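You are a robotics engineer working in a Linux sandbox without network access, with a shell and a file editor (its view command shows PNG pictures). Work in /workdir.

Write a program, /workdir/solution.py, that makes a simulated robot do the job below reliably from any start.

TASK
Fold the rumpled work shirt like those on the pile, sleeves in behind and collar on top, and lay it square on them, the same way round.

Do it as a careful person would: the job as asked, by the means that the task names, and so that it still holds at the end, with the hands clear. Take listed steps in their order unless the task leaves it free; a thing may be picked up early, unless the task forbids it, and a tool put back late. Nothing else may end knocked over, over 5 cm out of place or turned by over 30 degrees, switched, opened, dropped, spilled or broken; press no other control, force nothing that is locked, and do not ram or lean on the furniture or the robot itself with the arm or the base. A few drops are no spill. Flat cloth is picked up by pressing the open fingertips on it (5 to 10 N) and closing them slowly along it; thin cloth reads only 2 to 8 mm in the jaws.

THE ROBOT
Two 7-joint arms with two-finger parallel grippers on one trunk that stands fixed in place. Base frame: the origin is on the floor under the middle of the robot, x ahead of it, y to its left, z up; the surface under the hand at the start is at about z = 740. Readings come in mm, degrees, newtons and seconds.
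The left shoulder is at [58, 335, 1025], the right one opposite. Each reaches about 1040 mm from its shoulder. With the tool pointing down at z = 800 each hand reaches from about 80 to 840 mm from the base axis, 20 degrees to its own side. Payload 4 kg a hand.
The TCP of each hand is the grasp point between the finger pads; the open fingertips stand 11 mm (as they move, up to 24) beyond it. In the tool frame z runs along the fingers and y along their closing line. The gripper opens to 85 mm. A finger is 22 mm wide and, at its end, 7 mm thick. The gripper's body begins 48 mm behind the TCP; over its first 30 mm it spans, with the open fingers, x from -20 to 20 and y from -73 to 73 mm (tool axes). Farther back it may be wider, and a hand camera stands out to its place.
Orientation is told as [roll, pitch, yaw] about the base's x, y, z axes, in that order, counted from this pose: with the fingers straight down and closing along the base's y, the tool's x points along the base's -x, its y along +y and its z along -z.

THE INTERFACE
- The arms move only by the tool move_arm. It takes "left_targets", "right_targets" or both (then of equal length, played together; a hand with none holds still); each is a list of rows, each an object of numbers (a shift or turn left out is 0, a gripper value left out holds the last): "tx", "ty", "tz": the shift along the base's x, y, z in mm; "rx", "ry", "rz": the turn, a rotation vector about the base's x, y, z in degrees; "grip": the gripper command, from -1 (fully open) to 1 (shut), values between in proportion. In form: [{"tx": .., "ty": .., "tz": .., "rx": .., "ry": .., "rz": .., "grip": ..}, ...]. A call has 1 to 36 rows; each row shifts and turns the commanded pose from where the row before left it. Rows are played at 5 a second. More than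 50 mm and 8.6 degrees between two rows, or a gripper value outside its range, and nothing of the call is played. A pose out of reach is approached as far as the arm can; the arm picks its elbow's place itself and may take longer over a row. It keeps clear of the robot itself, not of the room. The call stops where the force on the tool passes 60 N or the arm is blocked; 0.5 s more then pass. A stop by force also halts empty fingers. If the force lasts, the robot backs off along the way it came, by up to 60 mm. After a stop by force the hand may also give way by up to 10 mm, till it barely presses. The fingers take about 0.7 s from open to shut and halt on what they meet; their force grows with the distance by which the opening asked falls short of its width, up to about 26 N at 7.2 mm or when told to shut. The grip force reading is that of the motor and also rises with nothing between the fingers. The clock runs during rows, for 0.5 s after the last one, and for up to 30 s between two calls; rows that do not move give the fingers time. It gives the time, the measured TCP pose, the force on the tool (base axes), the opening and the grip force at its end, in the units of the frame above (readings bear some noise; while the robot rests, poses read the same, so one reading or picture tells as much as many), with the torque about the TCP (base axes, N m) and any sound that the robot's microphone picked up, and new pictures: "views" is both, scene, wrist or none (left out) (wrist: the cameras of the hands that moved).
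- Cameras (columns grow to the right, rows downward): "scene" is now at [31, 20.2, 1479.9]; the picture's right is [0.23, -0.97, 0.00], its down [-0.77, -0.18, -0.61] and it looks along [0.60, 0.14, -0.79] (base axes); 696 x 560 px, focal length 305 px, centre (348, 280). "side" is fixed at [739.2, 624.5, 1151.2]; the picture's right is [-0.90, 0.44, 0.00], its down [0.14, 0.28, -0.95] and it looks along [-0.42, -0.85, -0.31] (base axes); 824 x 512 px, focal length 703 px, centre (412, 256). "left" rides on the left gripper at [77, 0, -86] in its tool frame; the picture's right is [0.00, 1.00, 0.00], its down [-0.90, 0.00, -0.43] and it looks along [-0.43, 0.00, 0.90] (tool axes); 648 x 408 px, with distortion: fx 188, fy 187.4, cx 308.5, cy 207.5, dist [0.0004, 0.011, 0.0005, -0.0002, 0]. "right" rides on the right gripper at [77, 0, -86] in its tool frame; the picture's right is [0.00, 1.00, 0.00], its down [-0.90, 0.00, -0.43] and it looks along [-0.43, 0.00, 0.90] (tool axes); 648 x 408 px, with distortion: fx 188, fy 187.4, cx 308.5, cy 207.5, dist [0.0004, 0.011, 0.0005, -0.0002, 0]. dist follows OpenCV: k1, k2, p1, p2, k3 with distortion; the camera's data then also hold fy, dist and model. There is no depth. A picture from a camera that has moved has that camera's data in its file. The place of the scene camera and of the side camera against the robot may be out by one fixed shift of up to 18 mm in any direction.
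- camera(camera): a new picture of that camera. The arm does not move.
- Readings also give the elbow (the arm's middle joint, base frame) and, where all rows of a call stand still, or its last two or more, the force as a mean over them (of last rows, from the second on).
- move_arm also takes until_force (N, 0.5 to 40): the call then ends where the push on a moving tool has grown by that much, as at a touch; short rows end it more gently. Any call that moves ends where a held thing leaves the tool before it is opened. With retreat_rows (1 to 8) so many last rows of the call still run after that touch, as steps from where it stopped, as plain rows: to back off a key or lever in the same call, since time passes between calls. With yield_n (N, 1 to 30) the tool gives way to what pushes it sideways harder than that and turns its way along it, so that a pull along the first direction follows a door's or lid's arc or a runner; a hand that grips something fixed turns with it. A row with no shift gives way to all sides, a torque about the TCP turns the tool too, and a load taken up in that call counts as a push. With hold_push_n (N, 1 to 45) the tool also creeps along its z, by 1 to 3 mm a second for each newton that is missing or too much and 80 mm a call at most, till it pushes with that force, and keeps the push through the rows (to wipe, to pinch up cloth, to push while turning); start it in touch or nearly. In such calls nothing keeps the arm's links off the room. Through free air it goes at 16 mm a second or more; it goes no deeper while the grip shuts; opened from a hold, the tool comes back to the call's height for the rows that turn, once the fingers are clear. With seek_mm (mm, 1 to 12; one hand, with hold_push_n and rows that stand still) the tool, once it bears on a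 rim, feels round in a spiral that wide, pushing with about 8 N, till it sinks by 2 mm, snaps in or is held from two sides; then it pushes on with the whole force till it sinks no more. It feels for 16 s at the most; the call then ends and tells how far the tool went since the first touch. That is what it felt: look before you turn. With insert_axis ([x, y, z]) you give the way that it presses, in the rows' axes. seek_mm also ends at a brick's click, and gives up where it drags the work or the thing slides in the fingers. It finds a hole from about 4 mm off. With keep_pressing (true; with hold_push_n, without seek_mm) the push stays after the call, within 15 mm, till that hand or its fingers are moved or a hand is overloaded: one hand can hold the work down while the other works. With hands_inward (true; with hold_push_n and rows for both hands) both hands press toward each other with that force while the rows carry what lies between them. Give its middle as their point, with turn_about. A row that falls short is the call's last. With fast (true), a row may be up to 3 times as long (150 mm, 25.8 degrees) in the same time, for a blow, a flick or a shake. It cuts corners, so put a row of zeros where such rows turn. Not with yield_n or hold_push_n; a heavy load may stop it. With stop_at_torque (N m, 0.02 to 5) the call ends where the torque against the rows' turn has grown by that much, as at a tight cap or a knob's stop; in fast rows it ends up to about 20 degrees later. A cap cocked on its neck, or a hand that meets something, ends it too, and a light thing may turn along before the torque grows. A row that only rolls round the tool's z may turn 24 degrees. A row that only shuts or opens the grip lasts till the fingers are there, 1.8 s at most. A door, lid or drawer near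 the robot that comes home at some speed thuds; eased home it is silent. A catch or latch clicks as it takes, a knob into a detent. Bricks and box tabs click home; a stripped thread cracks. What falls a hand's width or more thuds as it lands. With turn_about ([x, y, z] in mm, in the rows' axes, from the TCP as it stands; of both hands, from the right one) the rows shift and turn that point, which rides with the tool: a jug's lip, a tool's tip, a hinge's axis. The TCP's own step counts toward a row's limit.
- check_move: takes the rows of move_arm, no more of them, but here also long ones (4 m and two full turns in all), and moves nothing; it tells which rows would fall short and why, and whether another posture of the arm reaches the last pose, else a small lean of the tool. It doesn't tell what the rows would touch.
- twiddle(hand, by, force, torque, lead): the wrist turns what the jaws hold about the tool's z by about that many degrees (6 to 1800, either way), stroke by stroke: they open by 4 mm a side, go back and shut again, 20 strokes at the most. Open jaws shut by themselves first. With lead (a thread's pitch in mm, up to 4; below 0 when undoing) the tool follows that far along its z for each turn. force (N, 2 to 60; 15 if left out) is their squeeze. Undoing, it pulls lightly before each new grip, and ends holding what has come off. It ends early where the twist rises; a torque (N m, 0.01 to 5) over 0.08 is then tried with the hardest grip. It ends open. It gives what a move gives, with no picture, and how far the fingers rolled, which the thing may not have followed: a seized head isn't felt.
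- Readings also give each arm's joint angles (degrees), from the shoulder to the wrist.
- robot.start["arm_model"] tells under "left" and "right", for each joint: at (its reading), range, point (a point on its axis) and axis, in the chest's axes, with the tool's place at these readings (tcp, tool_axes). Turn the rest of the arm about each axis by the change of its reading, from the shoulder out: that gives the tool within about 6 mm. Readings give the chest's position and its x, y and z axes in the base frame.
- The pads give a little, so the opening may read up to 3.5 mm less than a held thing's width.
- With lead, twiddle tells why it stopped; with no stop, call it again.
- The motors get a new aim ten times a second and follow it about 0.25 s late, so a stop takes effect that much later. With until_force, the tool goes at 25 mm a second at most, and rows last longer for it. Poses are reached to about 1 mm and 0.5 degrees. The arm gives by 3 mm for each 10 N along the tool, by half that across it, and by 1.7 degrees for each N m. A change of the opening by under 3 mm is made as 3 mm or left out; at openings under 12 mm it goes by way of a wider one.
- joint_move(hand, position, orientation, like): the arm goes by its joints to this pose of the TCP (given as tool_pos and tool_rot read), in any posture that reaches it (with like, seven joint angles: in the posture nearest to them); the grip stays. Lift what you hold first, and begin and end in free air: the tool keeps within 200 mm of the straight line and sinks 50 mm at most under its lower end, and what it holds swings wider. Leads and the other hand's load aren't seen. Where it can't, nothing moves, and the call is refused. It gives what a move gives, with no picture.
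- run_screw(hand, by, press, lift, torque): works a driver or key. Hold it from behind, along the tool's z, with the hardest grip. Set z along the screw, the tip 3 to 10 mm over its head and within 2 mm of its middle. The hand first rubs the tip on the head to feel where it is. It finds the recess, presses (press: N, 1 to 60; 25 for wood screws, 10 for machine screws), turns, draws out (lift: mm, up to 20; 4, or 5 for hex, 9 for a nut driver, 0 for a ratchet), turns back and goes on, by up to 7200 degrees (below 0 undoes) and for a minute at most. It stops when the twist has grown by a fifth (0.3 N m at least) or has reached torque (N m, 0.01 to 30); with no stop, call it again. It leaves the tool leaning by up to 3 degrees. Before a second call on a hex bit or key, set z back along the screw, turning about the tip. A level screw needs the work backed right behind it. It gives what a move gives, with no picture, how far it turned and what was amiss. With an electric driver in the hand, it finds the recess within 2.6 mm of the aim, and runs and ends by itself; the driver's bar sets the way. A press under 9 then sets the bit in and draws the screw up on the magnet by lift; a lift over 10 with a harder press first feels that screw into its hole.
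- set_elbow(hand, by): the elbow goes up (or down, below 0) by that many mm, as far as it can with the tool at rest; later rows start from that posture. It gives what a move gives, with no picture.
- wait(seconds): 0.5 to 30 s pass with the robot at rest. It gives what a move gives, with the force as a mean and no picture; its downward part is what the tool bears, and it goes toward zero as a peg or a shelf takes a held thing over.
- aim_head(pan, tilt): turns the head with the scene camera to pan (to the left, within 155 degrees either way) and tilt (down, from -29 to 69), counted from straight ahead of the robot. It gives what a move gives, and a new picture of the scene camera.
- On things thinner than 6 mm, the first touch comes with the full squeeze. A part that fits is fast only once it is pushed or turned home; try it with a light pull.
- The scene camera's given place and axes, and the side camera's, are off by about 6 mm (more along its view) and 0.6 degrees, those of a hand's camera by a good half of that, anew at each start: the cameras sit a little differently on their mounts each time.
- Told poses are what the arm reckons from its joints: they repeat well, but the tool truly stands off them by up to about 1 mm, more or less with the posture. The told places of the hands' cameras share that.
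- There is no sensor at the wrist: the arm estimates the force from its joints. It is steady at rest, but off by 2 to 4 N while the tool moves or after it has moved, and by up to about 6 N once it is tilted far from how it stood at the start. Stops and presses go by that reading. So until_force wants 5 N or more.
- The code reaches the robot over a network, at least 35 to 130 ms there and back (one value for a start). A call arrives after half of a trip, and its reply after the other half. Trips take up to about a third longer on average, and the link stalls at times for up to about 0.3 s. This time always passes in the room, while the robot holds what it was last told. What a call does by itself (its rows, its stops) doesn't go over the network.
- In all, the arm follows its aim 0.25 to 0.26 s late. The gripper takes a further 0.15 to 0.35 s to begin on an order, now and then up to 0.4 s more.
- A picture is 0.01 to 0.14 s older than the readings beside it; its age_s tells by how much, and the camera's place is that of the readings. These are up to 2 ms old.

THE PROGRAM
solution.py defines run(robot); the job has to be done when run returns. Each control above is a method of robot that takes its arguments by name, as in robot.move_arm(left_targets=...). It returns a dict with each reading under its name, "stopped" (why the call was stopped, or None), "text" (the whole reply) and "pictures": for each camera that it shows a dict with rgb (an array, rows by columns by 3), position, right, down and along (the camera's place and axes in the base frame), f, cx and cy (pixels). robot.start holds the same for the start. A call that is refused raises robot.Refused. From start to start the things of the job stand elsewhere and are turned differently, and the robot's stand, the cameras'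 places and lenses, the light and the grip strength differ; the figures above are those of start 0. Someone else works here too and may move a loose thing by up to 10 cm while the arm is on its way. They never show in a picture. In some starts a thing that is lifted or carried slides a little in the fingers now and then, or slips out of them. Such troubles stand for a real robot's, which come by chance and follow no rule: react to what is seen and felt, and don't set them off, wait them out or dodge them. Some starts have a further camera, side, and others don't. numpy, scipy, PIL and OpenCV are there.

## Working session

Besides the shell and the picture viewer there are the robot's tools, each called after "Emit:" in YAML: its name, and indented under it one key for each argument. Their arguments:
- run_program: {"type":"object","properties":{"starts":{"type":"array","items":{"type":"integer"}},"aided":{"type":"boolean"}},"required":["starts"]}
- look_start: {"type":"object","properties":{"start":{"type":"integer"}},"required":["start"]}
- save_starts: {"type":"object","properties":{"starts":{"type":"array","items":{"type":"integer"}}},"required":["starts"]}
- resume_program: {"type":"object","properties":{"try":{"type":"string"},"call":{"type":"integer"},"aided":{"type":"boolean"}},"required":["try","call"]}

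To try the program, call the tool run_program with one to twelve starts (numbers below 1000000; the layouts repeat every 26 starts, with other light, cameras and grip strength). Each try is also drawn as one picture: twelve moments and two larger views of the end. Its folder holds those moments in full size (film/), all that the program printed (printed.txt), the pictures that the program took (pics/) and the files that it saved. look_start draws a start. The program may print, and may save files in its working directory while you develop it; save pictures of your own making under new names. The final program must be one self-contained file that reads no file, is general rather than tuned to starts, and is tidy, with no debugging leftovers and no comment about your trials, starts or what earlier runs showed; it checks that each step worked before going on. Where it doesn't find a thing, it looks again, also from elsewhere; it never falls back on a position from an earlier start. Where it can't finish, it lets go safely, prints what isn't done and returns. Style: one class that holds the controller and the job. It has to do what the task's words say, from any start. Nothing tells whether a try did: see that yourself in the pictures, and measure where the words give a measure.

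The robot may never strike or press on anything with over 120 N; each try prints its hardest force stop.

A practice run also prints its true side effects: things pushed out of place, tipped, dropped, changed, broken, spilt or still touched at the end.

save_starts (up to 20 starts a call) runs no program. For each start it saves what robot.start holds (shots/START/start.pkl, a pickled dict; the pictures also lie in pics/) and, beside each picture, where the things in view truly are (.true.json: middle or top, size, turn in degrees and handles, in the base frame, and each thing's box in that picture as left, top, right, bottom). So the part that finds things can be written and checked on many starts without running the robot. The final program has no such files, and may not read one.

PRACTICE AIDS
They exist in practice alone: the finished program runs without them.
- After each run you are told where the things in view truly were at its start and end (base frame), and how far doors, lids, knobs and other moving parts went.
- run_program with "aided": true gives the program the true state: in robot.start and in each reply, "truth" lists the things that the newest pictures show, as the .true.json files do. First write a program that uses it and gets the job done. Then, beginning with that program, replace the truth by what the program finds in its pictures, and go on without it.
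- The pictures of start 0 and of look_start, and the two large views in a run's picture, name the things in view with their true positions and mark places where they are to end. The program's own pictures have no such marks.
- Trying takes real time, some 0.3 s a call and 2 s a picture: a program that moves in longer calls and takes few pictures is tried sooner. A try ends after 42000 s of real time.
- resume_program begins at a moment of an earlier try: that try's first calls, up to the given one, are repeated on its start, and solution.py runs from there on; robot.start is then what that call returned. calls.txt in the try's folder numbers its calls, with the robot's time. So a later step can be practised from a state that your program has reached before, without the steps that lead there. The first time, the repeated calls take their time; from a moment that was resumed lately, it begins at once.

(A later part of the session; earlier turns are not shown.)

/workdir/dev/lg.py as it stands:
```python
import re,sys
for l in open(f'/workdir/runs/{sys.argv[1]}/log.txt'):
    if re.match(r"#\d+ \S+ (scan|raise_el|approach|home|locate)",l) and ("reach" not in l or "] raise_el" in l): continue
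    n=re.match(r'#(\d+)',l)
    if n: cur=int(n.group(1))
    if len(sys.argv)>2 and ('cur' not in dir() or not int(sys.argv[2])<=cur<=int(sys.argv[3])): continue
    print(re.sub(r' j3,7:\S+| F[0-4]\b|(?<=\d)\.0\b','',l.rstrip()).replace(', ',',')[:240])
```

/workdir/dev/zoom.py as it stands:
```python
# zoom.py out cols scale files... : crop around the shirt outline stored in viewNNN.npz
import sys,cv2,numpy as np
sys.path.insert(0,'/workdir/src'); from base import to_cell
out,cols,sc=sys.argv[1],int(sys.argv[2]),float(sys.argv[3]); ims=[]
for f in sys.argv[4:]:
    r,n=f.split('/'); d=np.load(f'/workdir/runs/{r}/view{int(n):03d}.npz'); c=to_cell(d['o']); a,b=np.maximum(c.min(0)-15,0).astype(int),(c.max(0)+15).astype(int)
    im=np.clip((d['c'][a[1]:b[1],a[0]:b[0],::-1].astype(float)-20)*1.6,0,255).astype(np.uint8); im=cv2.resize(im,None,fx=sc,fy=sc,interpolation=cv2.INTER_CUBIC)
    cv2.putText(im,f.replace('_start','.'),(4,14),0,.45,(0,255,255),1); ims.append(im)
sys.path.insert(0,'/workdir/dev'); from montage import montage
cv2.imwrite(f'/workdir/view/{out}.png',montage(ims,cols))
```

Emit:
run_program:
  starts: [1,6,22,8,11,21]
  aided: true

```text
start 1: the program ran to its end; ended at 240 s after 85 calls; force stops 0; side effects: ac cell was pushed out of place; ws shirt is still touched; picture: runs/015_start1/film.png
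truly, at the start (base frame, mm): rumpled work shirt middle [549.0, 19.0, 785.0], its own corners (two of the hem, then the upper outer ends) [[551.0, 31.0, 795.0], [464.0, 8.0, 741.0], [527.0, 34.0, 741.0], [551.0, -106.0, 741.0]], the middle of its top edge [545.0, -19.0, 744.0], 13% lying open; boxed cell middle [568.0, 405.0, 750.0], turned 5.0 degrees
truly, at the end (base frame, mm): rumpled work shirt middle [694.0, 43.0, 753.0], its own corners (two of the hem, then the upper outer ends) [[879.0, -325.0, 817.0], [504.0, -276.0, 742.0], [364.0, 206.0, 751.0], [813.0, 219.0, 766.0]], the middle of its top edge [718.0, 336.0, 742.0], 85% lying open; boxed cell middle [568.0, 389.0, 753.0], turned -4.0 degrees; folded work shirt middle [680.0, -651.0, 769.0], turned -79.0 degrees; folded work shirt middle [685.0, -651.0, 749.0], turned -82.0 degrees
truly, parts that move: brown accessory box lid flap turns from 90 (shut) to 0 (open) degrees: 0 at the start, 0 to 0 on the way, 0 at the end; brown accessory box left lid wing turns from 90 (shut) to 0 (open) degrees: 0 at the start, 0 to 0 on the way, 0 at the end; brown accessory box left back ear turns from 90 (shut) to 0 (open) degrees: 0 at the start, 0 to 0 on the way, 0 at the end; brown accessory box lid turns from 90 (shut) to 0 (open) degrees: 0 at the start, 0 to 0 on the way, 0 at the end; brown accessory box right lid wing turns from 90 (shut) to 0 (open) degrees: 0 at the start, 0 to 0 on the way, 0 at the end; brown accessory box back wall turns from 90 (shut) to 0 (open) degrees: -0 at the start, -0 to -0 on the way, -0 at the end; brown accessory box right back ear turns from 90 (shut) to 0 (open) degrees: 0 at the start, 0 to 0 on the way, 0 at the end; brown accessory box left side turns from 90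 (shut) to 0 (open) degrees: 0 at the start, 0 to 0 on the way, 0 at the end

start 6: the program ran to its end; ended at 177 s after 66 calls; force stops 0; side effects: ws shirt is still touched; picture: runs/015_start6/film.png
truly, at the start (base frame, mm): rumpled work shirt middle [520.0, -155.0, 785.0], its own corners (two of the hem, then the upper outer ends) [[517.0, -143.0, 795.0], [443.0, -194.0, 741.0], [494.0, -149.0, 741.0], [563.0, -272.0, 741.0]], the middle of its top edge [529.0, -192.0, 744.0], 13% lying open; boxed cell middle [518.0, 255.0, 750.0], turned 5.0 degrees
truly, at the end (base frame, mm): rumpled work shirt middle [642.0, -131.0, 747.0], its own corners (two of the hem, then the upper outer ends) [[522.0, -253.0, 755.0], [828.0, -505.0, 742.0], [335.0, -255.0, 751.0], [837.0, 201.0, 747.0]], the middle of its top edge [498.0, 83.0, 742.0], 62% lying open; folded work shirt middle [574.0, -761.0, 769.0], turned -71.0 degrees; folded work shirt middle [578.0, -770.0, 749.0], turned -73.0 degrees; boxed cell middle [518.0, 255.0, 750.0], turned 5.0 degrees
truly, parts that move: brown accessory box lid flap turns from 90 (shut) to 0 (open) degrees: 0 at the start, 0 to 0 on the way, 0 at the end; brown accessory box lid turns from 90 (shut) to 0 (open) degrees: 0 at the start, 0 to 0 on the way, 0 at the end; brown accessory box right lid wing turns from 90 (shut) to 0 (open) degrees: 0 at the start, 0 to 0 on the way, 0 at the end; brown accessory box left lid wing turns from 90 (shut) to 0 (open) degrees: 0 at the start, 0 to 0 on the way, 0 at the end; brown accessory box left back ear turns from 90 (shut) to 0 (open) degrees: 0 at the start, 0 to 0 on the way, 0 at the end; brown accessory box back wall turns from 90 (shut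) to 0 (open) degrees: -0 at the start, -0 to -0 on the way, -0 at the end; brown accessory box right back ear turns from 90 (shut) to 0 (open) degrees: 0 at the start, 0 to 0 on the way, 0 at the end

start 22: the program ran to its end; ended at 318 s after 122 calls; force stops 0; side effects: none; picture: runs/015_start22/film.png
truly, at the start (base frame, mm): rumpled work shirt middle [666.0, -124.0, 785.0], its own corners (two of the hem, then the upper outer ends) [[670.0, -113.0, 795.0], [579.0, -117.0, 741.0], [647.0, -106.0, 741.0], [641.0, -247.0, 741.0]], the middle of its top edge [654.0, -161.0, 744.0], 13% lying open
truly, at the end (base frame, mm): rumpled work shirt middle [642.0, -755.0, 794.0], its own corners (two of the hem, then the upper outer ends) [[757.0, -743.0, 799.0], [727.0, -832.0, 786.0], [708.0, -798.0, 786.0], [713.0, -685.0, 800.0]], the middle of its top edge [736.0, -770.0, 820.0], 24% lying open; folded work shirt middle [639.0, -747.0, 769.0], turned -97.0 degrees; folded work shirt middle [642.0, -757.0, 749.0], turned -99.0 degrees; boxed cell middle [618.0, 355.0, 750.0], turned 5.0 degrees; brown accessory box lid flap middle [583.0, 478.0, 741.0], turned to 0.0 degrees (shut 90.0, open 0.0); brown accessory box right lid wing middle [472.0, 571.0, 741.0], turned to 0.0 degrees (shut 90.0, open 0.0); brown accessory box lid middle [583.0, 574.0, 741.0], turned to 0.0 degrees (shut 90.0, open 0.0)
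truly, parts that move: brown accessory box lid flap turns from 90 (shut) to 0 (open) degrees: 0 at the start, 0 to 0 on the way, 0 at the end; brown accessory box left lid wing turns from 90 (shut) to 0 (open) degrees: 0 at the start, 0 to 0 on the way, 0 at the end; brown accessory box lid turns from 90 (shut) to 0 (open) degrees: 0 at the start, 0 to 0 on the way, 0 at the end; brown accessory box left back ear turns from 90 (shut) to 0 (open) degrees: 0 at the start, 0 to 0 on the way, 0 at the end; brown accessory box back wall turns from 90 (shut) to 0 (open) degrees: -0 at the start, -0 to -0 on the way, -0 at the end; brown accessory box right lid wing turns from 90 (shut) to 0 (open) degrees: 0 at the start, 0 to 0 on the way, 0 at the end; brown accessory box right back ear turns from 90 (shut) to 0 (open) degrees: 0 at the start, 0 to 0 on the way, 0 at the end

start 8: the program ran to its end; ended at 36 s after 13 calls; force stops 0; side effects: none; picture: runs/015_start8/film.png
truly, at the start (base frame, mm): rumpled work shirt middle [490.0, -54.0, 785.0], its own corners (two of the hem, then the upper outer ends) [[494.0, -43.0, 795.0], [404.0, -45.0, 741.0], [471.0, -35.0, 741.0], [463.0, -176.0, 741.0]], the middle of its top edge [477.0, -90.0, 744.0], 13% lying open; boxed cell middle [468.0, 405.0, 750.0], turned 5.0 degrees
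truly, at the end (base frame, mm): rumpled work shirt middle [490.0, -54.0, 785.0], its own corners (two of the hem, then the upper outer ends) [[494.0, -43.0, 795.0], [404.0, -45.0, 741.0], [471.0, -35.0, 741.0], [463.0, -176.0, 741.0]], the middle of its top edge [477.0, -90.0, 744.0], 13% lying open; folded work shirt middle [534.0, -708.0, 769.0], turned -70.0 degrees; folded work shirt middle [538.0, -718.0, 749.0], turned -73.0 degrees
truly, parts that move: brown accessory box lid flap turns from 90 (shut) to 0 (open) degrees: 0 at the start, 0 to 0 on the way, 0 at the end

start 11: the program ran to its end; ended at 73 s after 24 calls; force stops 0; side effects: none; picture: runs/015_start11/film.png
truly, at the start (base frame, mm): rumpled work shirt middle [477.0, 70.0, 785.0], its own corners (two of the hem, then the upper outer ends) [[478.0, 82.0, 795.0], [392.0, 54.0, 741.0], [454.0, 83.0, 741.0], [486.0, -55.0, 741.0]], the middle of its top edge [475.0, 32.0, 744.0], 13% lying open; boxed cell middle [468.0, 455.0, 750.0], turned 5.0 degrees; folded work shirt middle [457.0, -483.0, 769.0], turned -80.0 degrees; brown accessory box lid flap middle [433.0, 578.0, 741.0], turned to 0.0 degrees (shut 90.0, open 0.0)
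truly, at the end (base frame, mm): rumpled work shirt middle [475.0, 99.0, 758.0], its own corners (two of the hem, then the upper outer ends) [[443.0, 244.0, 769.0], [498.0, 439.0, 742.0], [490.0, 290.0, 741.0], [437.0, -236.0, 741.0]], the middle of its top edge [408.0, 52.0, 742.0], 32% lying open; boxed cell middle [468.0, 455.0, 750.0], turned 6.0 degrees; brown accessory box lid flap middle [433.0, 578.0, 741.0], turned to 0.0 degrees (shut 90.0, open 0.0); brown accessory box left lid wing middle [544.0, 671.0, 741.0], turned to 0.0 degrees (shut 90.0, open 0.0); brown accessory box lid middle [433.0, 674.0, 741.0], turned to 0.0 degrees (shut 90.0, open 0.0); brown accessory box right lid wing middle [322.0, 671.0, 741.0], turned to 0.0 degrees (shut 90.0, open 0.0); folded work shirt middle [457.0, -483.0, 769.0], turned -80.0 degrees; folded work shirt middle [462.0, -482.0, 749.0], turned -83.0 degrees; brown accessory box left back ear middle [554.0, 776.0, 741.0], turned to 0.0 degrees (shut 90.0, open 0.0); brown accessory box back wall middle [433.0, 775.0, 741.0], turned to -0.0 degrees (shut 90.0, open 0.0); brown accessory box right back ear middle [312.0, 776.0, 741.0], turned to 0.0 degrees (shut 90.0, open 0.0)
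truly, parts that move: brown accessory box lid flap turns from 90 (shut) to 0 (open) degrees: 0 at the start, 0 to 0 on the way, 0 at the end; brown accessory box left lid wing turns from 90 (shut) to 0 (open) degrees: 0 at the start, 0 to 0 on the way, 0 at the end; brown accessory box lid turns from 90 (shut) to 0 (open) degrees: 0 at the start, 0 to 0 on the way, 0 at the end; brown accessory box right lid wing turns from 90 (shut) to 0 (open) degrees: 0 at the start, 0 to 0 on the way, 0 at the end; brown accessory box left back ear turns from 90 (shut) to 0 (open) degrees: 0 at the start, 0 to 0 on the way, 0 at the end; brown accessory box back wall turns from 90 (shut) to 0 (open) degrees: -0 at the start, -0 to -0 on the way, -0 at the end; brown accessory box right back ear turns from 90 (shut) to 0 (open) degrees: 0 at the start, 0 to 0 on the way, 0 at the end

start 21: the program ran to its end; ended at 79 s after 27 calls; force stops 0; side effects: ws shirt is still touched; picture: runs/015_start21/film.png
truly, at the start (base frame, mm): rumpled work shirt middle [516.0, -131.0, 785.0], its own corners (two of the hem, then the upper outer ends) [[520.0, -120.0, 795.0], [429.0, -126.0, 741.0], [496.0, -113.0, 741.0], [494.0, -254.0, 741.0]], the middle of its top edge [504.0, -168.0, 744.0], 13% lying open; boxed cell middle [518.0, 355.0, 750.0], turned 5.0 degrees
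truly, at the end (base frame, mm): rumpled work shirt middle [522.0, 4.0, 760.0], its own corners (two of the hem, then the upper outer ends) [[438.0, 138.0, 747.0], [539.0, 333.0, 759.0], [515.0, 165.0, 741.0], [478.0, -317.0, 748.0]], the middle of its top edge [450.0, -41.0, 742.0], 28% lying open; boxed cell middle [518.0, 346.0, 750.0], turned 8.0 degrees; brown accessory box lid flap middle [483.0, 478.0, 741.0], turned to 0.0 degrees (shut 90.0, open 0.0); brown accessory box left lid wing middle [594.0, 571.0, 741.0], turned to 0.0 degrees (shut 90.0, open 0.0); brown accessory box lid middle [483.0, 574.0, 741.0], turned to 0.0 degrees (shut 90.0, open 0.0); brown accessory box right lid wing middle [372.0, 571.0, 741.0], turned to 0.0 degrees (shut 90.0, open 0.0); brown accessory box back wall middle [483.0, 675.0, 741.0], turned to -0.0 degrees (shut 90.0, open 0.0); folded work shirt middle [626.0, -584.0, 769.0], turned -75.0 degrees; brown accessory box left back ear middle [604.0, 676.0, 741.0], turned to 0.0 degrees (shut 90.0, open 0.0); folded work shirt middle [630.0, -588.0, 749.0], turned -78.0 degrees; brown accessory box right back ear middle [362.0, 676.0, 741.0], turned to 0.0 degrees (shut 90.0, open 0.0); brown accessory box middle [483.0, 782.0, 741.0], turned 180.0 degrees
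truly, parts that move: brown accessory box lid flap turns from 90 (shut) to 0 (open) degrees: 0 at the start, 0 to 0 on the way, 0 at the end; brown accessory box left lid wing turns from 90 (shut) to 0 (open) degrees: 0 at the start, 0 to 0 on the way, 0 at the end; brown accessory box lid turns from 90 (shut) to 0 (open) degrees: 0 at the start, 0 to 0 on the way, 0 at the end; brown accessory box right lid wing turns from 90 (shut) to 0 (open) degrees: 0 at the start, 0 to 0 on the way, 0 at the end; brown accessory box back wall turns from 90 (shut) to 0 (open) degrees: -0 at the start, -0 to -0 on the way, -0 at the end; brown accessory box left back ear turns from 90 (shut) to 0 (open) degrees: 0 at the start, 0 to 0 on the way, 0 at the end; brown accessory box right back ear turns from 90 (shut) to 0 (open) degrees: 0 at the start, 0 to 0 on the way, 0 at the end
```

```bash
cd /workdir; for s in 1 6 22; do echo == $s; python3 dev/lg.py 015_start$s | cut -c1-200; done
```

```text
== 1
   >> pile pose=[681.1,-659.8,10.7] true=[[680,-651,769,11],[685,-651,749,8]]
   >> ws edge=322 middle=20 axis=647 room=890.2
#7 [26.5|68] run<<module>(0) L[655,290,1076] w85.1 t3 R[472,-640,1076] w85.1 t0
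     T [[551,31,795],[464,8,741],[527,34,741],[551,-106,741]] neck [545,-19,744] 0.13 873
   >> flat? pose=[507,-94,57.2] collar=15 length=649.2 skew=10.5 hem=13.4 widths=[230.6,114.3,0] up=0 creases=0.03
   >> side sign=1 pose=[10.6,48.6,18.4] cost=44 expected=0 up=0
   >> side sign=-1 pose=[962.6,-300.4,120.7] cost=41.6 expected=0 up=0
#10 [33.9|90] trail<spread(4) L[707,230,1074] w85.1 t13 R[440,-498,1075] w85.1 t0
#13 [42|370] pinch<trail(8) L[494,87,776] w6.1 t11 R[440,-498,1075] w85.1 t0
#14 [45.4|526] trail<spread(12) L[563,300,1530] w6.1 t57 R[440,-498,1075] w85.1 t0
#15 [50.2|744] trail<spread(17) L[562,-261,811] w6.1 t13 R[440,-498,1075] w85.1 t0
#16 [53.4|810] release<trail(5) L[563,-271,901] w70.1 t17 R[440,-498,1075] w85.1 t0
     T [[591,-101,741],[504,-187,791],[498,78,745],[615,73,791]] neck [567,36,741] 0.23 826
#19 [61.1|828] lay_by_diagonal<spread(3) L[708,230,1075] w84.8 t13 R[523,-409,1029] w85.1 t0
#22 [67.9|901] pinch<lay_by_diagonal(6) L[586,125,770] w2.9 t0 R[523,-409,1029] w85.1 t0
#23 [71.4|950] lay_by_diagonal<spread(13) L[541,-151,1602] w2.9 t81 R[523,-409,1029] w85.1 t0
#24 [74.6|1025] lay_by_diagonal<spread(12) L[543,231,1159] w2.9 t2 R[523,-409,1029] w85.1 t0
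#25 [74.6|1030] lay_by_diagonal<spread(0) L[543,231,1159] w2.9 t2 R[523,-409,1029] w85.1 t0
#28 [81.2|1190] pinch<lay_by_diagonal(6) L[543,230,1159] w2.9 t2 R[555,-187,770] w2.4 t0
#29 [84|1263] lay<lay_by_diagonal(11) L[308,380,1311] w2.9 t22 R[308,-340,1310] w2.4 t22
#30 [88.5|1361] lay<lay_by_diagonal(19) L[850,380,750] w2.9 t14 R[850,-339,750] w2.4 t13
#31 [92.4|1413] release<lay(5) L[887,395,834] w24 t22 R[887,-355,838] w24.3 t22
     T [[852,-348,745],[476,-77,753],[670,416,754],[507,83,741]] neck [776,356,742] 0.6 772
   >> flat? pose=[666,-213,68.2] collar=9 length=657.1 skew=2.1 hem=-13.9 widths=[384.4,385.5,324.6] up=0 creases=0.029
   >> side sign=1 pose=[894.6,382.2,258.2] cost=20.9 expected=0 up=0
   >> side sign=-1 pose=[681.6,-195.8,62.1] cost=22.9 expected=0 up=0
#34 [100.2|1425] trail<spread(3) L[473,230,1075] w85.1 t0 R[441,-499,1075] w85.1 t0
#39 [109.8|1478] pinch<trail(8) L[674,397,776] w2.9 t12 R[442,-498,1075] w85.1 t0
#40 [113|1528] trail<spread(12) L[561,300,1532] w2.9 t57 R[442,-498,1075] w85.1 t0
#41 [117.7|1605] trail<spread(17) L[563,-260,810] w2.9 t12 R[442,-498,1075] w85.1 t0
#42 [120.9|1634] release<trail(5) L[562,-270,898] w70.4 t16 R[442,-498,1075] w85.1 t0
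     T [[587,153,742],[472,259,753],[569,-268,754],[572,349,744]] neck [634,93,759] 0.29 808
#46 [129.2|1647] lay_by_diagonal<spread(2) L[708,229,1075] w85.1 t13 R[522,-411,1031] w85.1 t0
#49 [136.7|1712] pinch<lay_by_diagonal(6) L[551,361,771] w2.4 t0 R[522,-410,1031] w85.1 t0
#50 [140.4|1779] lay_by_diagonal<spread(14) L[542,-151,1599] w2.4 t82 R[522,-410,1031] w85.1 t0
#51 [143.4|1831] lay_by_diagonal<spread(11) L[543,231,1160] w2.4 t2 R[522,-410,1031] w85.1 t0
#52 [143.4|1834] lay_by_diagonal<spread(0) L[543,231,1160] w2.4 t2 R[522,-410,1031] w85.1 t0
#55 [151.4|1990] pinch<lay_by_diagonal(6) L[542,231,1160] w2.4 t1 R[546,-193,769] w3.5 t0
#56 [154.2|2052] lay<lay_by_diagonal(11) L[307,379,1311] w2.4 t23 R[307,-339,1310] w3.5 t23
#57 [158.8|2143] lay<lay_by_diagonal(19) L[851,378,752] w2.4 t14 R[851,-338,751] w3.5 t13 F5
#58 [162|2213] release<lay(5) L[888,396,838] w24.3 t23 R[889,-356,838] w23.7 t22
     T [[659,-141,742],[868,-347,742],[387,-130,753],[894,330,743]] neck [542,200,742] 0.71 788
   >> flat? pose=[613,-270,74.2] collar=6.5 length=618.7 skew=24.2 hem=-10.9 widths=[543.4,486,434.3] up=0 creases=0.015
   >> side sign=1 pose=[680.4,-317.6,101.1] cost=22.3 expected=1 up=0
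   >> side sign=-1 pose=[997.7,-252.1,136.3] cost=6.9 expected=1 up=0
#65 [179.2|2334] pinch<lay_by_side(6) L[425,-23,769] w2.9 t0 R[897,-353,774] w1.6 t23
#66 [182.6|2412] lay<lay_by_side(14) L[272,255,1374] w2.9 t34 R[272,-292,1372] w1.6 t34
#67 [187.5|2500] lay<lay_by_side(21) L[878,255,749] w2.9 t19 R[875,-292,749] w1.6 t17
#68 [189.7|2538] release<lay(5) L[915,271,835] w24 t26 R[913,-307,840] w23.7 t27
     T [[493,-283,742],[794,-302,744],[825,256,754],[324,150,742]] neck [666,321,742] 0.84 774
   >> flat? pose=[658,-291,89.2] collar=2.7 length=617.5 skew=7.6 hem=-9.6 widths=[456.2,423.9,494.2] up=1 creases=0.09
   >> side sign=1 pose=[678.6,-299.3,100.4] cost=16.2 expected=1 up=1
   >> side sign=-1 pose=[747.9,-309.8,99] cost=11.8 expected=0 up=1
#73 [202.1|2599] pinch<lay_by_side(6) L[860,295,772] w2.4 t17 R[873,-322,773] w1.6 t18
#74 [205.7|2656] lay<lay_by_side(14) L[272,229,1401] w2.4 t37 R[273,-292,1400] w1.6 t38
#75 [210.9|2743] lay<lay_by_side(22) L[934,228,750] w2.4 t30 R[875,-292,749] w1.6 t18
#76 [213.1|2793] release<lay(5) L[971,243,838] w24.3 t38 R[913,-308,837] w23.7 t26
     T [[492,-262,742],[832,-305,745],[880,196,755],[406,232,753]] neck [774,306,742] 0.75 781
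   >> flat? pose=[667,-277,79.5] collar=2.9 length=600.6 skew=3 hem=0.712 widths=[454.6,353.7,417] up=1 creases=0.114
   >> side sign=1 pose=[640.8,336.6,285.7] cost=12.2 expected=0 up=0
   >> side sign=-1 pose=[704.1,-321,85.1] cost=7 expected=0 up=1
#82 [228.9|2921] pinch<lay_by_side(6) L[525,270,770] w2.9 t0 R[452,-231,769] w3.2 t0
#83 [231.9|2990] lay<lay_by_side(11) L[271,255,1372] w2.9 t34 R[271,-292,1373] w3.2 t34
#84 [236.8|3067] lay<lay_by_side(21) L[878,255,749] w2.9 t19 R[875,-293,748] w2.9 t17
#85 [239.9|3121] release<lay(5) L[917,270,835] w24 t27 R[912,-308,835] w24 t27
SETBACK the shirt would not lie flat
== 6
   >> pile pose=[574.2,-760.7,19.3] true=[[574,-761,769,19],[578,-770,749,17]]
   >> ws edge=274 middle=-140 axis=599 room=816.2
#7 [26.1|63] run<<module>(0) L[656,290,1076] w85.2 t3 R[427,-639,1074] w85.2 t0
     T [[517,-143,795],[443,-194,741],[494,-149,741],[563,-272,741]] neck [529,-192,744] 0.13 873
   >> flat? pose=[513,-271,100.8] collar=15 length=653 skew=-11.4 hem=-10.2 widths=[232.6,107.9,0] up=0 creases=0.025
   >> side sign=1 pose=[-0.5,-296.3,37.6] cost=44.5 expected=0 up=0
   >> side sign=-1 pose=[1013.8,-335.4,137.9] cost=42.7 expected=0 up=0
#10 [32.7|86] trail<spread(4) L[680,68,1077] w85.2 t11 R[439,-661,1075] w85.2 t0
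#15 [44.3|438] pinch<trail(8) L[457,-106,777] w6.5 t12 R[440,-660,1075] w85.2 t0
#16 [48|619] trail<spread(12) L[514,140,1530] w6 t58 R[440,-660,1075] w85.2 t0
#17 [52.1|815] trail<spread(17) L[513,-420,809] w5.3 t30 R[440,-660,1075] w85.2 t0
#18 [54.6|880] release<trail(5) L[514,-431,899] w70.3 t35 R[440,-660,1075] w85.2 t0
     T [[616,-199,742],[485,-330,771],[462,-110,741],[421,-96,745]] neck [582,-110,752] 0.21 828
#21 [62|902] lay_by_diagonal<spread(3) L[681,70,1076] w85.2 t11 R[476,-569,1030] w85.2 t0
#24 [68.3|958] pinch<lay_by_diagonal(6) L[525,-35,771] w3.6 t0 R[476,-568,1030] w85.2 t0
#25 [72.4|1078] lay_by_diagonal<spread(13) L[495,-310,1600] w3.6 t92 R[476,-568,1030] w85.2 t0
#26 [75.9|1179] lay_by_diagonal<spread(11) L[493,70,1160] w3.1 t3 R[476,-568,1030] w85.2 t0
#27 [75.9|1182] lay_by_diagonal<spread(0) L[493,70,1160] w3.1 t3 R[476,-568,1030] w85.2 t0
#30 [84.2|1365] pinch<lay_by_diagonal(6) L[494,69,1160] w3.1 t3 R[544,-328,771] w2.9 t0
#31 [87|1404] lay<lay_by_diagonal(11) L[261,220,1310] w3.1 t23 R[262,-500,1310] w2.9 t22
#32 [91.4|1475] lay<lay_by_diagonal(19) L[804,220,752] w3.1 t7 F6 R[805,-499,749] w2.9 t9
#33 [95.2|1525] release<lay(5) L[842,235,837] w24 t15 R[842,-515,838] w23.5 t17
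     T [[815,-503,742],[435,-258,742],[615,231,749],[475,-118,741]] neck [695,180,742] 0.56 774
   >> flat? pose=[618,-379,68.3] collar=9.2 length=648.7 skew=6.8 hem=-12.8 widths=[395.9,359.1,307.9] up=0 creases=0.019
   >> side sign=1 pose=[850.6,217.6,257.8] cost=21.8 expected=0 up=0
   >> side sign=-1 pose=[1012.3,-418.5,132.2] cost=24.5 expected=1 up=0
#36 [102.8|1538] trail<spread(3) L[426,70,1075] w85.2 t0 R[441,-658,1076] w85.2 t0
#41 [112|1574] pinch<trail(8) L[626,206,777] w3.1 t11 R[440,-658,1076] w85.2 t0
#42 [115.2|1629] trail<spread(12) L[514,141,1530] w3.1 t58 R[440,-658,1076] w85.2 t0
#43 [119.2|1704] trail<spread(17) L[514,-421,810] w2.9 t31 R[440,-659,1076] w85.2 t0
#44 [121.7|1735] release<trail(5) L[515,-430,899] w70.8 t34 R[441,-658,1076] w85.2 t0
     T [[451,-17,743],[397,77,766],[520,-417,763],[503,181,754]] neck [588,-71,758] 0.29 804
#47 [128.4|1749] lay_by_diagonal<spread(3) L[680,70,1075] w85.2 t12 R[475,-568,1030] w85.2 t0
#50 [135.3|1811] pinch<lay_by_diagonal(6) L[469,190,770] w2.4 t0 R[475,-568,1030] w85.2 t0
#51 [139.9|1912] lay_by_diagonal<spread(14) L[495,-310,1599] w2.4 t92 R[475,-568,1030] w85.2 t0
#52 [143.5|1987] lay_by_diagonal<spread(11) L[494,69,1161] w2.4 t3 R[475,-568,1030] w85.2 t0
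#53 [143.5|1991] lay_by_diagonal<spread(0) L[494,69,1161] w2.4 t3 R[475,-568,1030] w85.2 t0
#56 [150|2114] pinch<lay_by_diagonal(6) L[494,69,1161] w2.4 t3 R[546,-414,770] w4.1 t0
#57 [152.8|2169] lay<lay_by_diagonal(11) L[262,221,1310] w2.4 t23 R[262,-500,1310] w3.6 t22
#58 [157.2|2257] lay<lay_by_diagonal(19) L[804,220,749] w2.4 t7 R[805,-500,748] w3.6 t9
#59 [160.1|2305] release<lay(5) L[842,236,838] w24.5 t15 R[843,-516,838] w23.5 t17
     T [[523,-251,757],[828,-512,742],[337,-256,753],[838,201,747]] neck [501,87,742] 0.63 776
   >> flat? pose=[587,-397,85.9] collar=4.3 length=567.5 skew=30.1 hem=-22.2 widths=[211.3,435,391] up=0 creases=0.019
   >> side sign=1 pose=[590,-463.7,100.6] cost=24.6 expected=1 up=0
   >> side sign=-1 pose=[965.7,-347,139.1] cost=2.8 expected=1 up=0
#66 [176.5|2398] pinch<lay_by_side(6) L[384,-146,745] w3.1 t0 R[827,-503,746] w3.6 t13 stopped in row 5 (right hand): the held thing left the tool; the commanded pose is now the measured one
SETBACK the arms were stopped (stopped in row 5 (right hand): the held thing left the tool; the commanded pose is now the measured one)
== 22
   >> pile pose=[645.8,-753.7,-8] true=[[649,-758,769,-8],[652,-768,749,-11]]
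   >> ws edge=366 middle=-38 axis=660 room=932
#7 [26.3|66] run<<module>(0) L[657,290,1075] w85.1 t3 R[730,-643,1075] w85.1 t20
     T [[670,-113,795],[579,-117,741],[647,-106,741],[641,-247,741]] neck [654,-161,744] 0.13 873
   >> flat? pose=[597,-215,71] collar=15 length=651 skew=-11.5 hem=-11.6 widths=[236.5,126.5,0] up=0 creases=0.035
   >> side sign=1 pose=[146.3,23.3,6.5] cost=42.9 expected=0 up=0
   >> side sign=-1 pose=[985.8,-536.1,105.9] cost=43.1 expected=0 up=0
#10 [32.4|89] trail<spread(3) L[517,172,1074] w85.1 t0 R[440,-557,1076] w85.1 t0
#15 [47.2|573] pinch<trail(8) L[583,-72,776] w4.8 t12 R[440,-556,1076] w85.1 t0
#16 [50.7|748] trail<spread(13) L[606,242,1530] w4.4 t61 R[440,-556,1076] w85.1 t0
#17 [55.5|883] trail<spread(17) L[606,-318,810] w2.9 t24 R[440,-556,1076] w85.1 t0
#18 [58.7|919] release<trail(5) L[606,-328,898] w70.4 t29 R[440,-556,1076] w85.1 t0
     T [[538,-144,752],[522,-177,744],[640,102,772],[682,159,747]] neck [532,54,756] 0.25 832
#21 [65.8|930] lay_by_diagonal<spread(2) L[732,172,1076] w85.1 t18 R[568,-465,1029] w85.1 t0
#26 [74.8|994] pinch<lay_by_diagonal(6) L[696,147,771] w2.9 t0 R[568,-465,1030] w85.1 t0
#27 [79.1|1100] lay_by_diagonal<spread(14) L[587,-208,1599] w2.9 t89 R[568,-465,1030] w85.1 t0
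#28 [82.6|1181] lay_by_diagonal<spread(11) L[585,172,1161] w2.9 t5 R[568,-465,1030] w85.1 t0
#29 [82.6|1185] lay_by_diagonal<spread(0) L[585,172,1161] w2.9 t5 R[568,-465,1030] w85.1 t0
#32 [93.8|1395] pinch<lay_by_diagonal(6) L[585,172,1161] w2.9 t5 R[587,-324,770] w4 t0
#33 [96.6|1435] lay<lay_by_diagonal(11) L[308,322,1310] w2.9 t23 R[307,-398,1309] w4 t22
#34 [101.2|1507] lay<lay_by_diagonal(19) L[850,322,747] w2.9 t13 R[850,-399,748] w4 t13
#35 [103.5|1541] release<lay(5) L[888,337,837] w23.5 t21 R[888,-414,838] w24 t22
     T [[590,-156,744],[865,-398,742],[369,-189,750],[847,331,748]] neck [507,161,742] 0.68 771
   >> flat? pose=[620,-313,87.8] collar=5 length=574.4 skew=29.7 hem=-19.4 widths=[214.5,464.5,422.3] up=0 creases=0.031
   >> side sign=1 pose=[650.2,-364.2,103.4] cost=22.3 expected=1 up=0
   >> side sign=-1 pose=[999.4,-220.6,145] cost=3.2 expected=1 up=0
#41 [119|1600] pinch<lay_by_side(6) L[394,-77,769] w2.9 t0 R[870,-401,772] w3.3 t19
#42 [122.3|1655] lay<lay_by_side(13) L[284,197,1374] w2.9 t31 R[286,-351,1374] w2.9 t35
#43 [127.2|1744] lay<lay_by_side(21) L[891,198,749] w2.9 t23 R[889,-350,749] w2.9 t19
#44 [129.4|1786] release<lay(5) L[928,212,835] w24 t30 R[926,-365,836] w24 t28
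     T [[503,-348,742],[876,-361,744],[828,192,755],[347,126,726]] neck [690,278,742] 0.86 770
   >> flat? pose=[692,-347,90.7] collar=1.8 length=624.8 skew=4.4 hem=-3.6 widths=[444.1,430.1,440.1] up=1 creases=0.065
   >> side sign=1 pose=[600.4,273.7,291.7] cost=15.6 expected=0 up=0
   >> side sign=-1 pose=[739.7,-361.6,95.1] cost=8.1 expected=0 up=1
#53 [148.6|1885] pinch<lay_by_side(6) L[461,189,770] w3.3 t0 R[489,-329,770] w2.9 t0
#54 [151.6|1958] lay<lay_by_side(11) L[285,198,1373] w3.3 t31 R[284,-350,1373] w2.9 t34
#55 [156.4|2063] lay<lay_by_side(21) L[891,197,749] w3.3 t23 R[888,-350,748] w2.9 t20
#56 [158.7|2107] release<lay(5) L[928,211,835] w24 t30 R[925,-366,836] w24 t28
     T [[919,-370,744],[516,-356,742],[372,145,747],[808,162,751]] neck [723,290,742] 0.88 768
   >> flat? pose=[718,-355,89.7] collar=1.6 length=642.9 skew=0.679 hem=-1.4 widths=[466.1,450,436.1] up=0 creases=0.022
#63 [177.6|2279] pinch<fold_side(6) L[923,216,761] w4.8 t37 R[941,-354,760] w3.5 t30
#64 [180.2|2341] fold_over<fold_side(9) L[844,208,755] w4.8 t14 R[796,-344,755] w2.9 t4
#65 [182.6|2401] release<fold_side(5) L[811,209,843] w23.5 t10 R[746,-344,844] w23.5 t0
     T [[733,-348,753],[516,-356,742],[375,146,747],[815,166,745]] neck [727,290,742] 0.74 787
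   >> sides edges=[[-234.3,139.8],[-224.9,145.2],[-217.7,150.4],[-350.5,147.5],[-251.1,130.9]] neck=[0.6,640]
#74 [203.9|2553] pinch<fold_side(6) L[416,159,756] w2.9 t0 R[495,-339,755] w3.5 t0
#75 [207.1|2614] fold_over<fold_side(13) L[704,150,755] w2.9 t0 R[637,-331,754] w3.5 t0
#76 [209.4|2657] release<fold_side(5) L[736,150,845] w24 t0 R[687,-332,845] w23.5 t0
     T [[730,-351,754],[654,-341,748],[682,148,781],[811,164,745]] neck [725,290,742] 0.53 786
   >> sides edges=[[-138.2,137.8],[-148.9,143.2],[-135.7,146.4],[-130.5,145.5],[-127.2,130.9]] neck=[0.2,640.2]
#82 [223.9|2760] pinch<roll_over(6) L[608,-347,768] w2.9 t40 R[829,-355,763] w3.3 t10
#83 [227.3|2872] roll_over<fold_hem(14) L[611,184,760] w2.9 t17 R[832,178,760] w3.3 t39
#84 [230.1|2964] release<roll_over(5) L[609,241,848] w23.5 t15 R[833,237,850] w24 t48
     T [[738,237,748],[654,214,751],[687,207,753],[801,209,745]] neck [713,311,742] 0.29 796
   >> package edges=[[-124.5,149.5],[-138.7,165.3],[-143.1,144.9],[-139.4,138.6]] ends=[[329.5,657.5],[327.7,679.7],[328,670],[338.3,690.3],[346.5,654.5]]
   >> pile pose=[645.7,-753.7,-7.9] true=[[649,-758,769,-8],[652,-768,749,-11]]
#95 [253.6|3014] slide_pile<fetch_pile(28) L[517,172,1074] w85.1 t0 R[645,-428,889] w64.5 t0
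   >> pile pose=[650.3,-232.3,-6] true=[[653,-235,769,-6],[656,-246,749,-8]]
   >> stack pose=[778.4,-347.6,95.8] sides=[-137.8,133.9] top=[652.4,652.2]
#104 [270.1|3066] pinch_layers<stack_a(4) L[836,281,743] w82.5 t15 R[619,262,746] w82.5 t40
   >> down left=[835.4,281.2,742.2] right=[619.3,261.5,746.8]
#105 [274|3180] pinch_layers<stack_a(6) L[849,248,753] w8.8 t30 F5 R[637,231,757] w9.2 t48
   >> shut left=[847.4,249.4,749.5] right=[636.7,232.3,754.8]
#106 [277.8|3348] lay_on_pile<stack_a(15) L[868,45,1067] w7.7 t39 R[658,24,1071] w8.4 t29
#107 [281.6|3527] lay_on_pile<stack_a(16) L[484,-81,1091] w7.3 t2 R[460,-292,1089] w8.4 t0
#108 [285.1|3662] lay_on_pile<stack_a(14) L[758,-111,802] w7.3 t20 R[737,-321,803] w8.4 t0 F6
#109 [288.4|3773] release<stack_a(7) L[869,-121,889] w36.3 t42 R[847,-334,891] w36.3 t17
   >> pile pose=[650.6,-238,-5.4] true=[[653,-235,769,-6],[656,-246,749,-8]]
     T [[770,-229,800],[742,-317,786],[722,-284,786],[725,-172,800]] neck [748,-256,821] 0.24 844
   >> placed edges=[[-127.9,129.9],[-129.5,165.1],[-133.4,131.4]] ends=[[-168.9,147],[-171.3,171.3],[-173.7,162.7],[-173.9,172],[-171.7,150.4]]
   >> pile pose=[651.3,-236.7,-5.7] true=[[653,-235,769,-6],[656,-246,749,-8]]
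#120 [314.9|3939] slide_pile<return_pile(28) L[451,367,1075] w36.3 t0 R[649,-563,891] w64 t15
   >> pile pose=[638,-745.9,-6.3] true=[[639,-747,769,-7],[642,-757,749,-9]]
```

```bash
cd /workdir && for s in 8 11 21; do echo == $s; python3 dev/lg.py 015_start$s | cut -c1-220 | tail -n 12; done; ls runs/015_start22/view*; python3 dev/zoom.py z 3 1.4 015_start22/58 015_start22/68 015_start22/78 015_start22/88 015_start22/112 2>&1 | tail -n1
```

```text
== 8
   >> pile pose=[534.4,-707.3,19.3] true=[[534,-708,769,20],[538,-718,749,17]]
   >> ws edge=218 middle=18 axis=555 room=920.8
#7 [24.3|62] run<<module>(0) L[657,290,1075] w85.1 t2 R[368,-641,1075] w85.1 t0
     T [[494,-43,795],[404,-45,741],[471,-35,741],[463,-176,741]] neck [477,-90,744] 0.13 873
   >> flat? pose=[423,-142,67.4] collar=15 length=649.5 skew=-11.5 hem=-9.4 widths=[235.1,79.8,0] up=0 creases=0.033
   >> side sign=1 pose=[-33,92.1,367] cost=44.4 expected=0 up=0
   >> side sign=-1 pose=[802.1,-474.2,104.3] cost=43 expected=0 up=0
#11 [32.2|87] trail<spread(4) L[648,227,1076] w85.1 t1 R[439,-503,1076] w85.1 t0
#13 [36.4|96] approach<pinch(4) L[513,-145,934] w56.3 t10 R[440,-502,1075] w85.1 t0  left hand out of reach,approached as far as the arm can: row 4 (row 4: joint 4 at its end (1 is at the shoulder); short by 64 mm and 2 
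SETBACK the left hand fell short
== 11
   >> flat? pose=[441,-39,84.3] collar=15 length=652.7 skew=-11.9 hem=-9.3 widths=[231.2,114.6,0] up=0 creases=0.023
   >> side sign=1 pose=[-64.7,62.2,23.2] cost=44.1 expected=0 up=0
   >> side sign=-1 pose=[901.4,-237.8,121.9] cost=42.3 expected=0 up=0
#11 [36.2|95] trail<spread(4) L[652,276,1075] w85.3 t2 R[440,-455,1076] w85.3 t0
#14 [44.3|314] pinch<trail(8) L[512,-35,778] w7.5 t11 R[440,-454,1075] w85.3 t0
#15 [47.8|493] trail<spread(13) L[462,346,1530] w7.5 t53 R[440,-454,1075] w85.3 t0
#16 [52.6|744] trail<spread(17) L[462,-213,810] w7.2 t0 R[440,-454,1075] w85.3 t0
#17 [56.2|818] release<trail(5) L[462,-224,900] w70.5 t0 R[440,-454,1075] w85.3 t0
     T [[443,243,770],[499,429,742],[490,290,741],[437,-236,741]] neck [408,52,742] 0.31 799
#21 [66.4|840] lay_by_diagonal<spread(3) L[651,276,1075] w85.3 t2 R[422,-365,1031] w85.3 t0
#24 [73.4|895] pinch<lay_by_diagonal(6) L[497,423,771] w0 t0 R[422,-364,1031] w85.3 t0 stopped in row 6 (left hand): the held thing left the tool; the commanded pose is now the measured one
SETBACK the arms were stopped (stopped in row 6 (left hand): the held thing left the tool; the commanded pose is now the measured one)
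== 21
   >> flat? pose=[451,-227,47.3] collar=15 length=648.8 skew=10.6 hem=13.2 widths=[225.3,113.3,0] up=0 creases=0.034
   >> side sign=1 pose=[-2.3,6.7,7.4] cost=44 expected=0 up=0
   >> side sign=-1 pose=[859.7,-521.6,109.4] cost=42.7 expected=0 up=0
#10 [34.8|95] trail<spread(4) L[679,179,1075] w85.3 t7 R[441,-575,1074] w85.3 t0
#15 [46.1|307] pinch<trail(8) L[526,-246,779] w7.1 t17 R[442,-575,1074] w85.3 t0
#16 [49.7|489] trail<spread(14) L[510,250,1530] w7.1 t55 R[442,-575,1074] w85.3 t0
#17 [54|690] trail<spread(17) L[509,-310,810] w6.9 t14 R[442,-575,1074] w85.3 t0
#18 [56.5|770] release<trail(5) L[509,-319,899] w69.6 t18 R[442,-575,1074] w85.3 t0
     T [[438,138,747],[536,342,749],[515,165,741],[478,-317,748]] neck [450,-41,742] 0.28 806
#23 [66.8|797] lay_by_diagonal<spread(3) L[680,181,1075] w84.8 t7 R[471,-459,1031] w85.3 t0
#27 [78.8|933] pinch<lay_by_diagonal(6) L[541,339,771] w11.6 t0 R[471,-459,1031] w85.3 t0 stopped in row 6 (left hand): the held thing left the tool; the commanded pose is now the measured one
SETBACK the arms were stopped (stopped in row 6 (left hand): the held thing left the tool; the commanded pose is now the measured one)
runs/015_start22/view009.npz
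runs/015_start22/view020.npz
runs/015_start22/view037.npz
runs/015_start22/view047.npz
runs/015_start22/view058.npz
runs/015_start22/view067.npz
runs/015_start22/view078.npz
runs/015_start22/view087.npz
runs/015_start22/view113.npz
FileNotFoundError: [Errno 2] No such file or directory: '/workdir/runs/015_start22/view068.npz'
```

```bash
cd /workdir && wc -l src/*.py solution.py && cat solution.py
```

```text
  852 src/base.py
   33 src/devbot.py
   19 solution.py
  904 total
import sys; sys.path.insert(0,'/workdir/src')
from devbot import *
V={1:(1,85,(8,22)),6:(1,200,(8,8)),22:(1,85,(14,30)),8:(-1,85,(8,22)),11:(-1,200,(8,22)),21:(-1,120,(8,22))}
def job(b,v=(1,85,(8,22))):
    try:
        view,pose=b.fold_sides(*b.spread((-.5,.85) if v[0]>0 else (-.2,-1)))
        if b.collar>0:
            view,pose=b.fold_hem(view,pose,v[1]); b.fetch_pile(view); b.stack_a(view,pose,v[2])
        else:
            view,pose=b.fold_chest(view,pose,v[1]); b.fetch_pile(view); b.stack_b(view,pose)
        pile=b.pile.copy(); v=b.locate_pile(PILE_TOP+12); b.dump(v)
        b.note('placed',edges=[v.edges(pile,a) for a in(-150,0,120)],ends=[v.ends(pile,a) for a in(-115,-75,0,75,115)]); b.pile=pile
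        if hasattr(b.robot,'arm'): b.return_pile()
        else: b.call('camera',camera='scene')
    except Setback as e: b.log('SETBACK',e)
def run(robot):
    b=Dev(robot); b.home(); b.find_workspace(); b.note('ws',edge=b.edge,middle=b.middle,axis=b.axis,room=b.room)
    b.call('aim_head',pan=heading([550,b.middle-60]),tilt=42)
    job(b,V[int(os.getcwd().split('start')[-1])%26])
```

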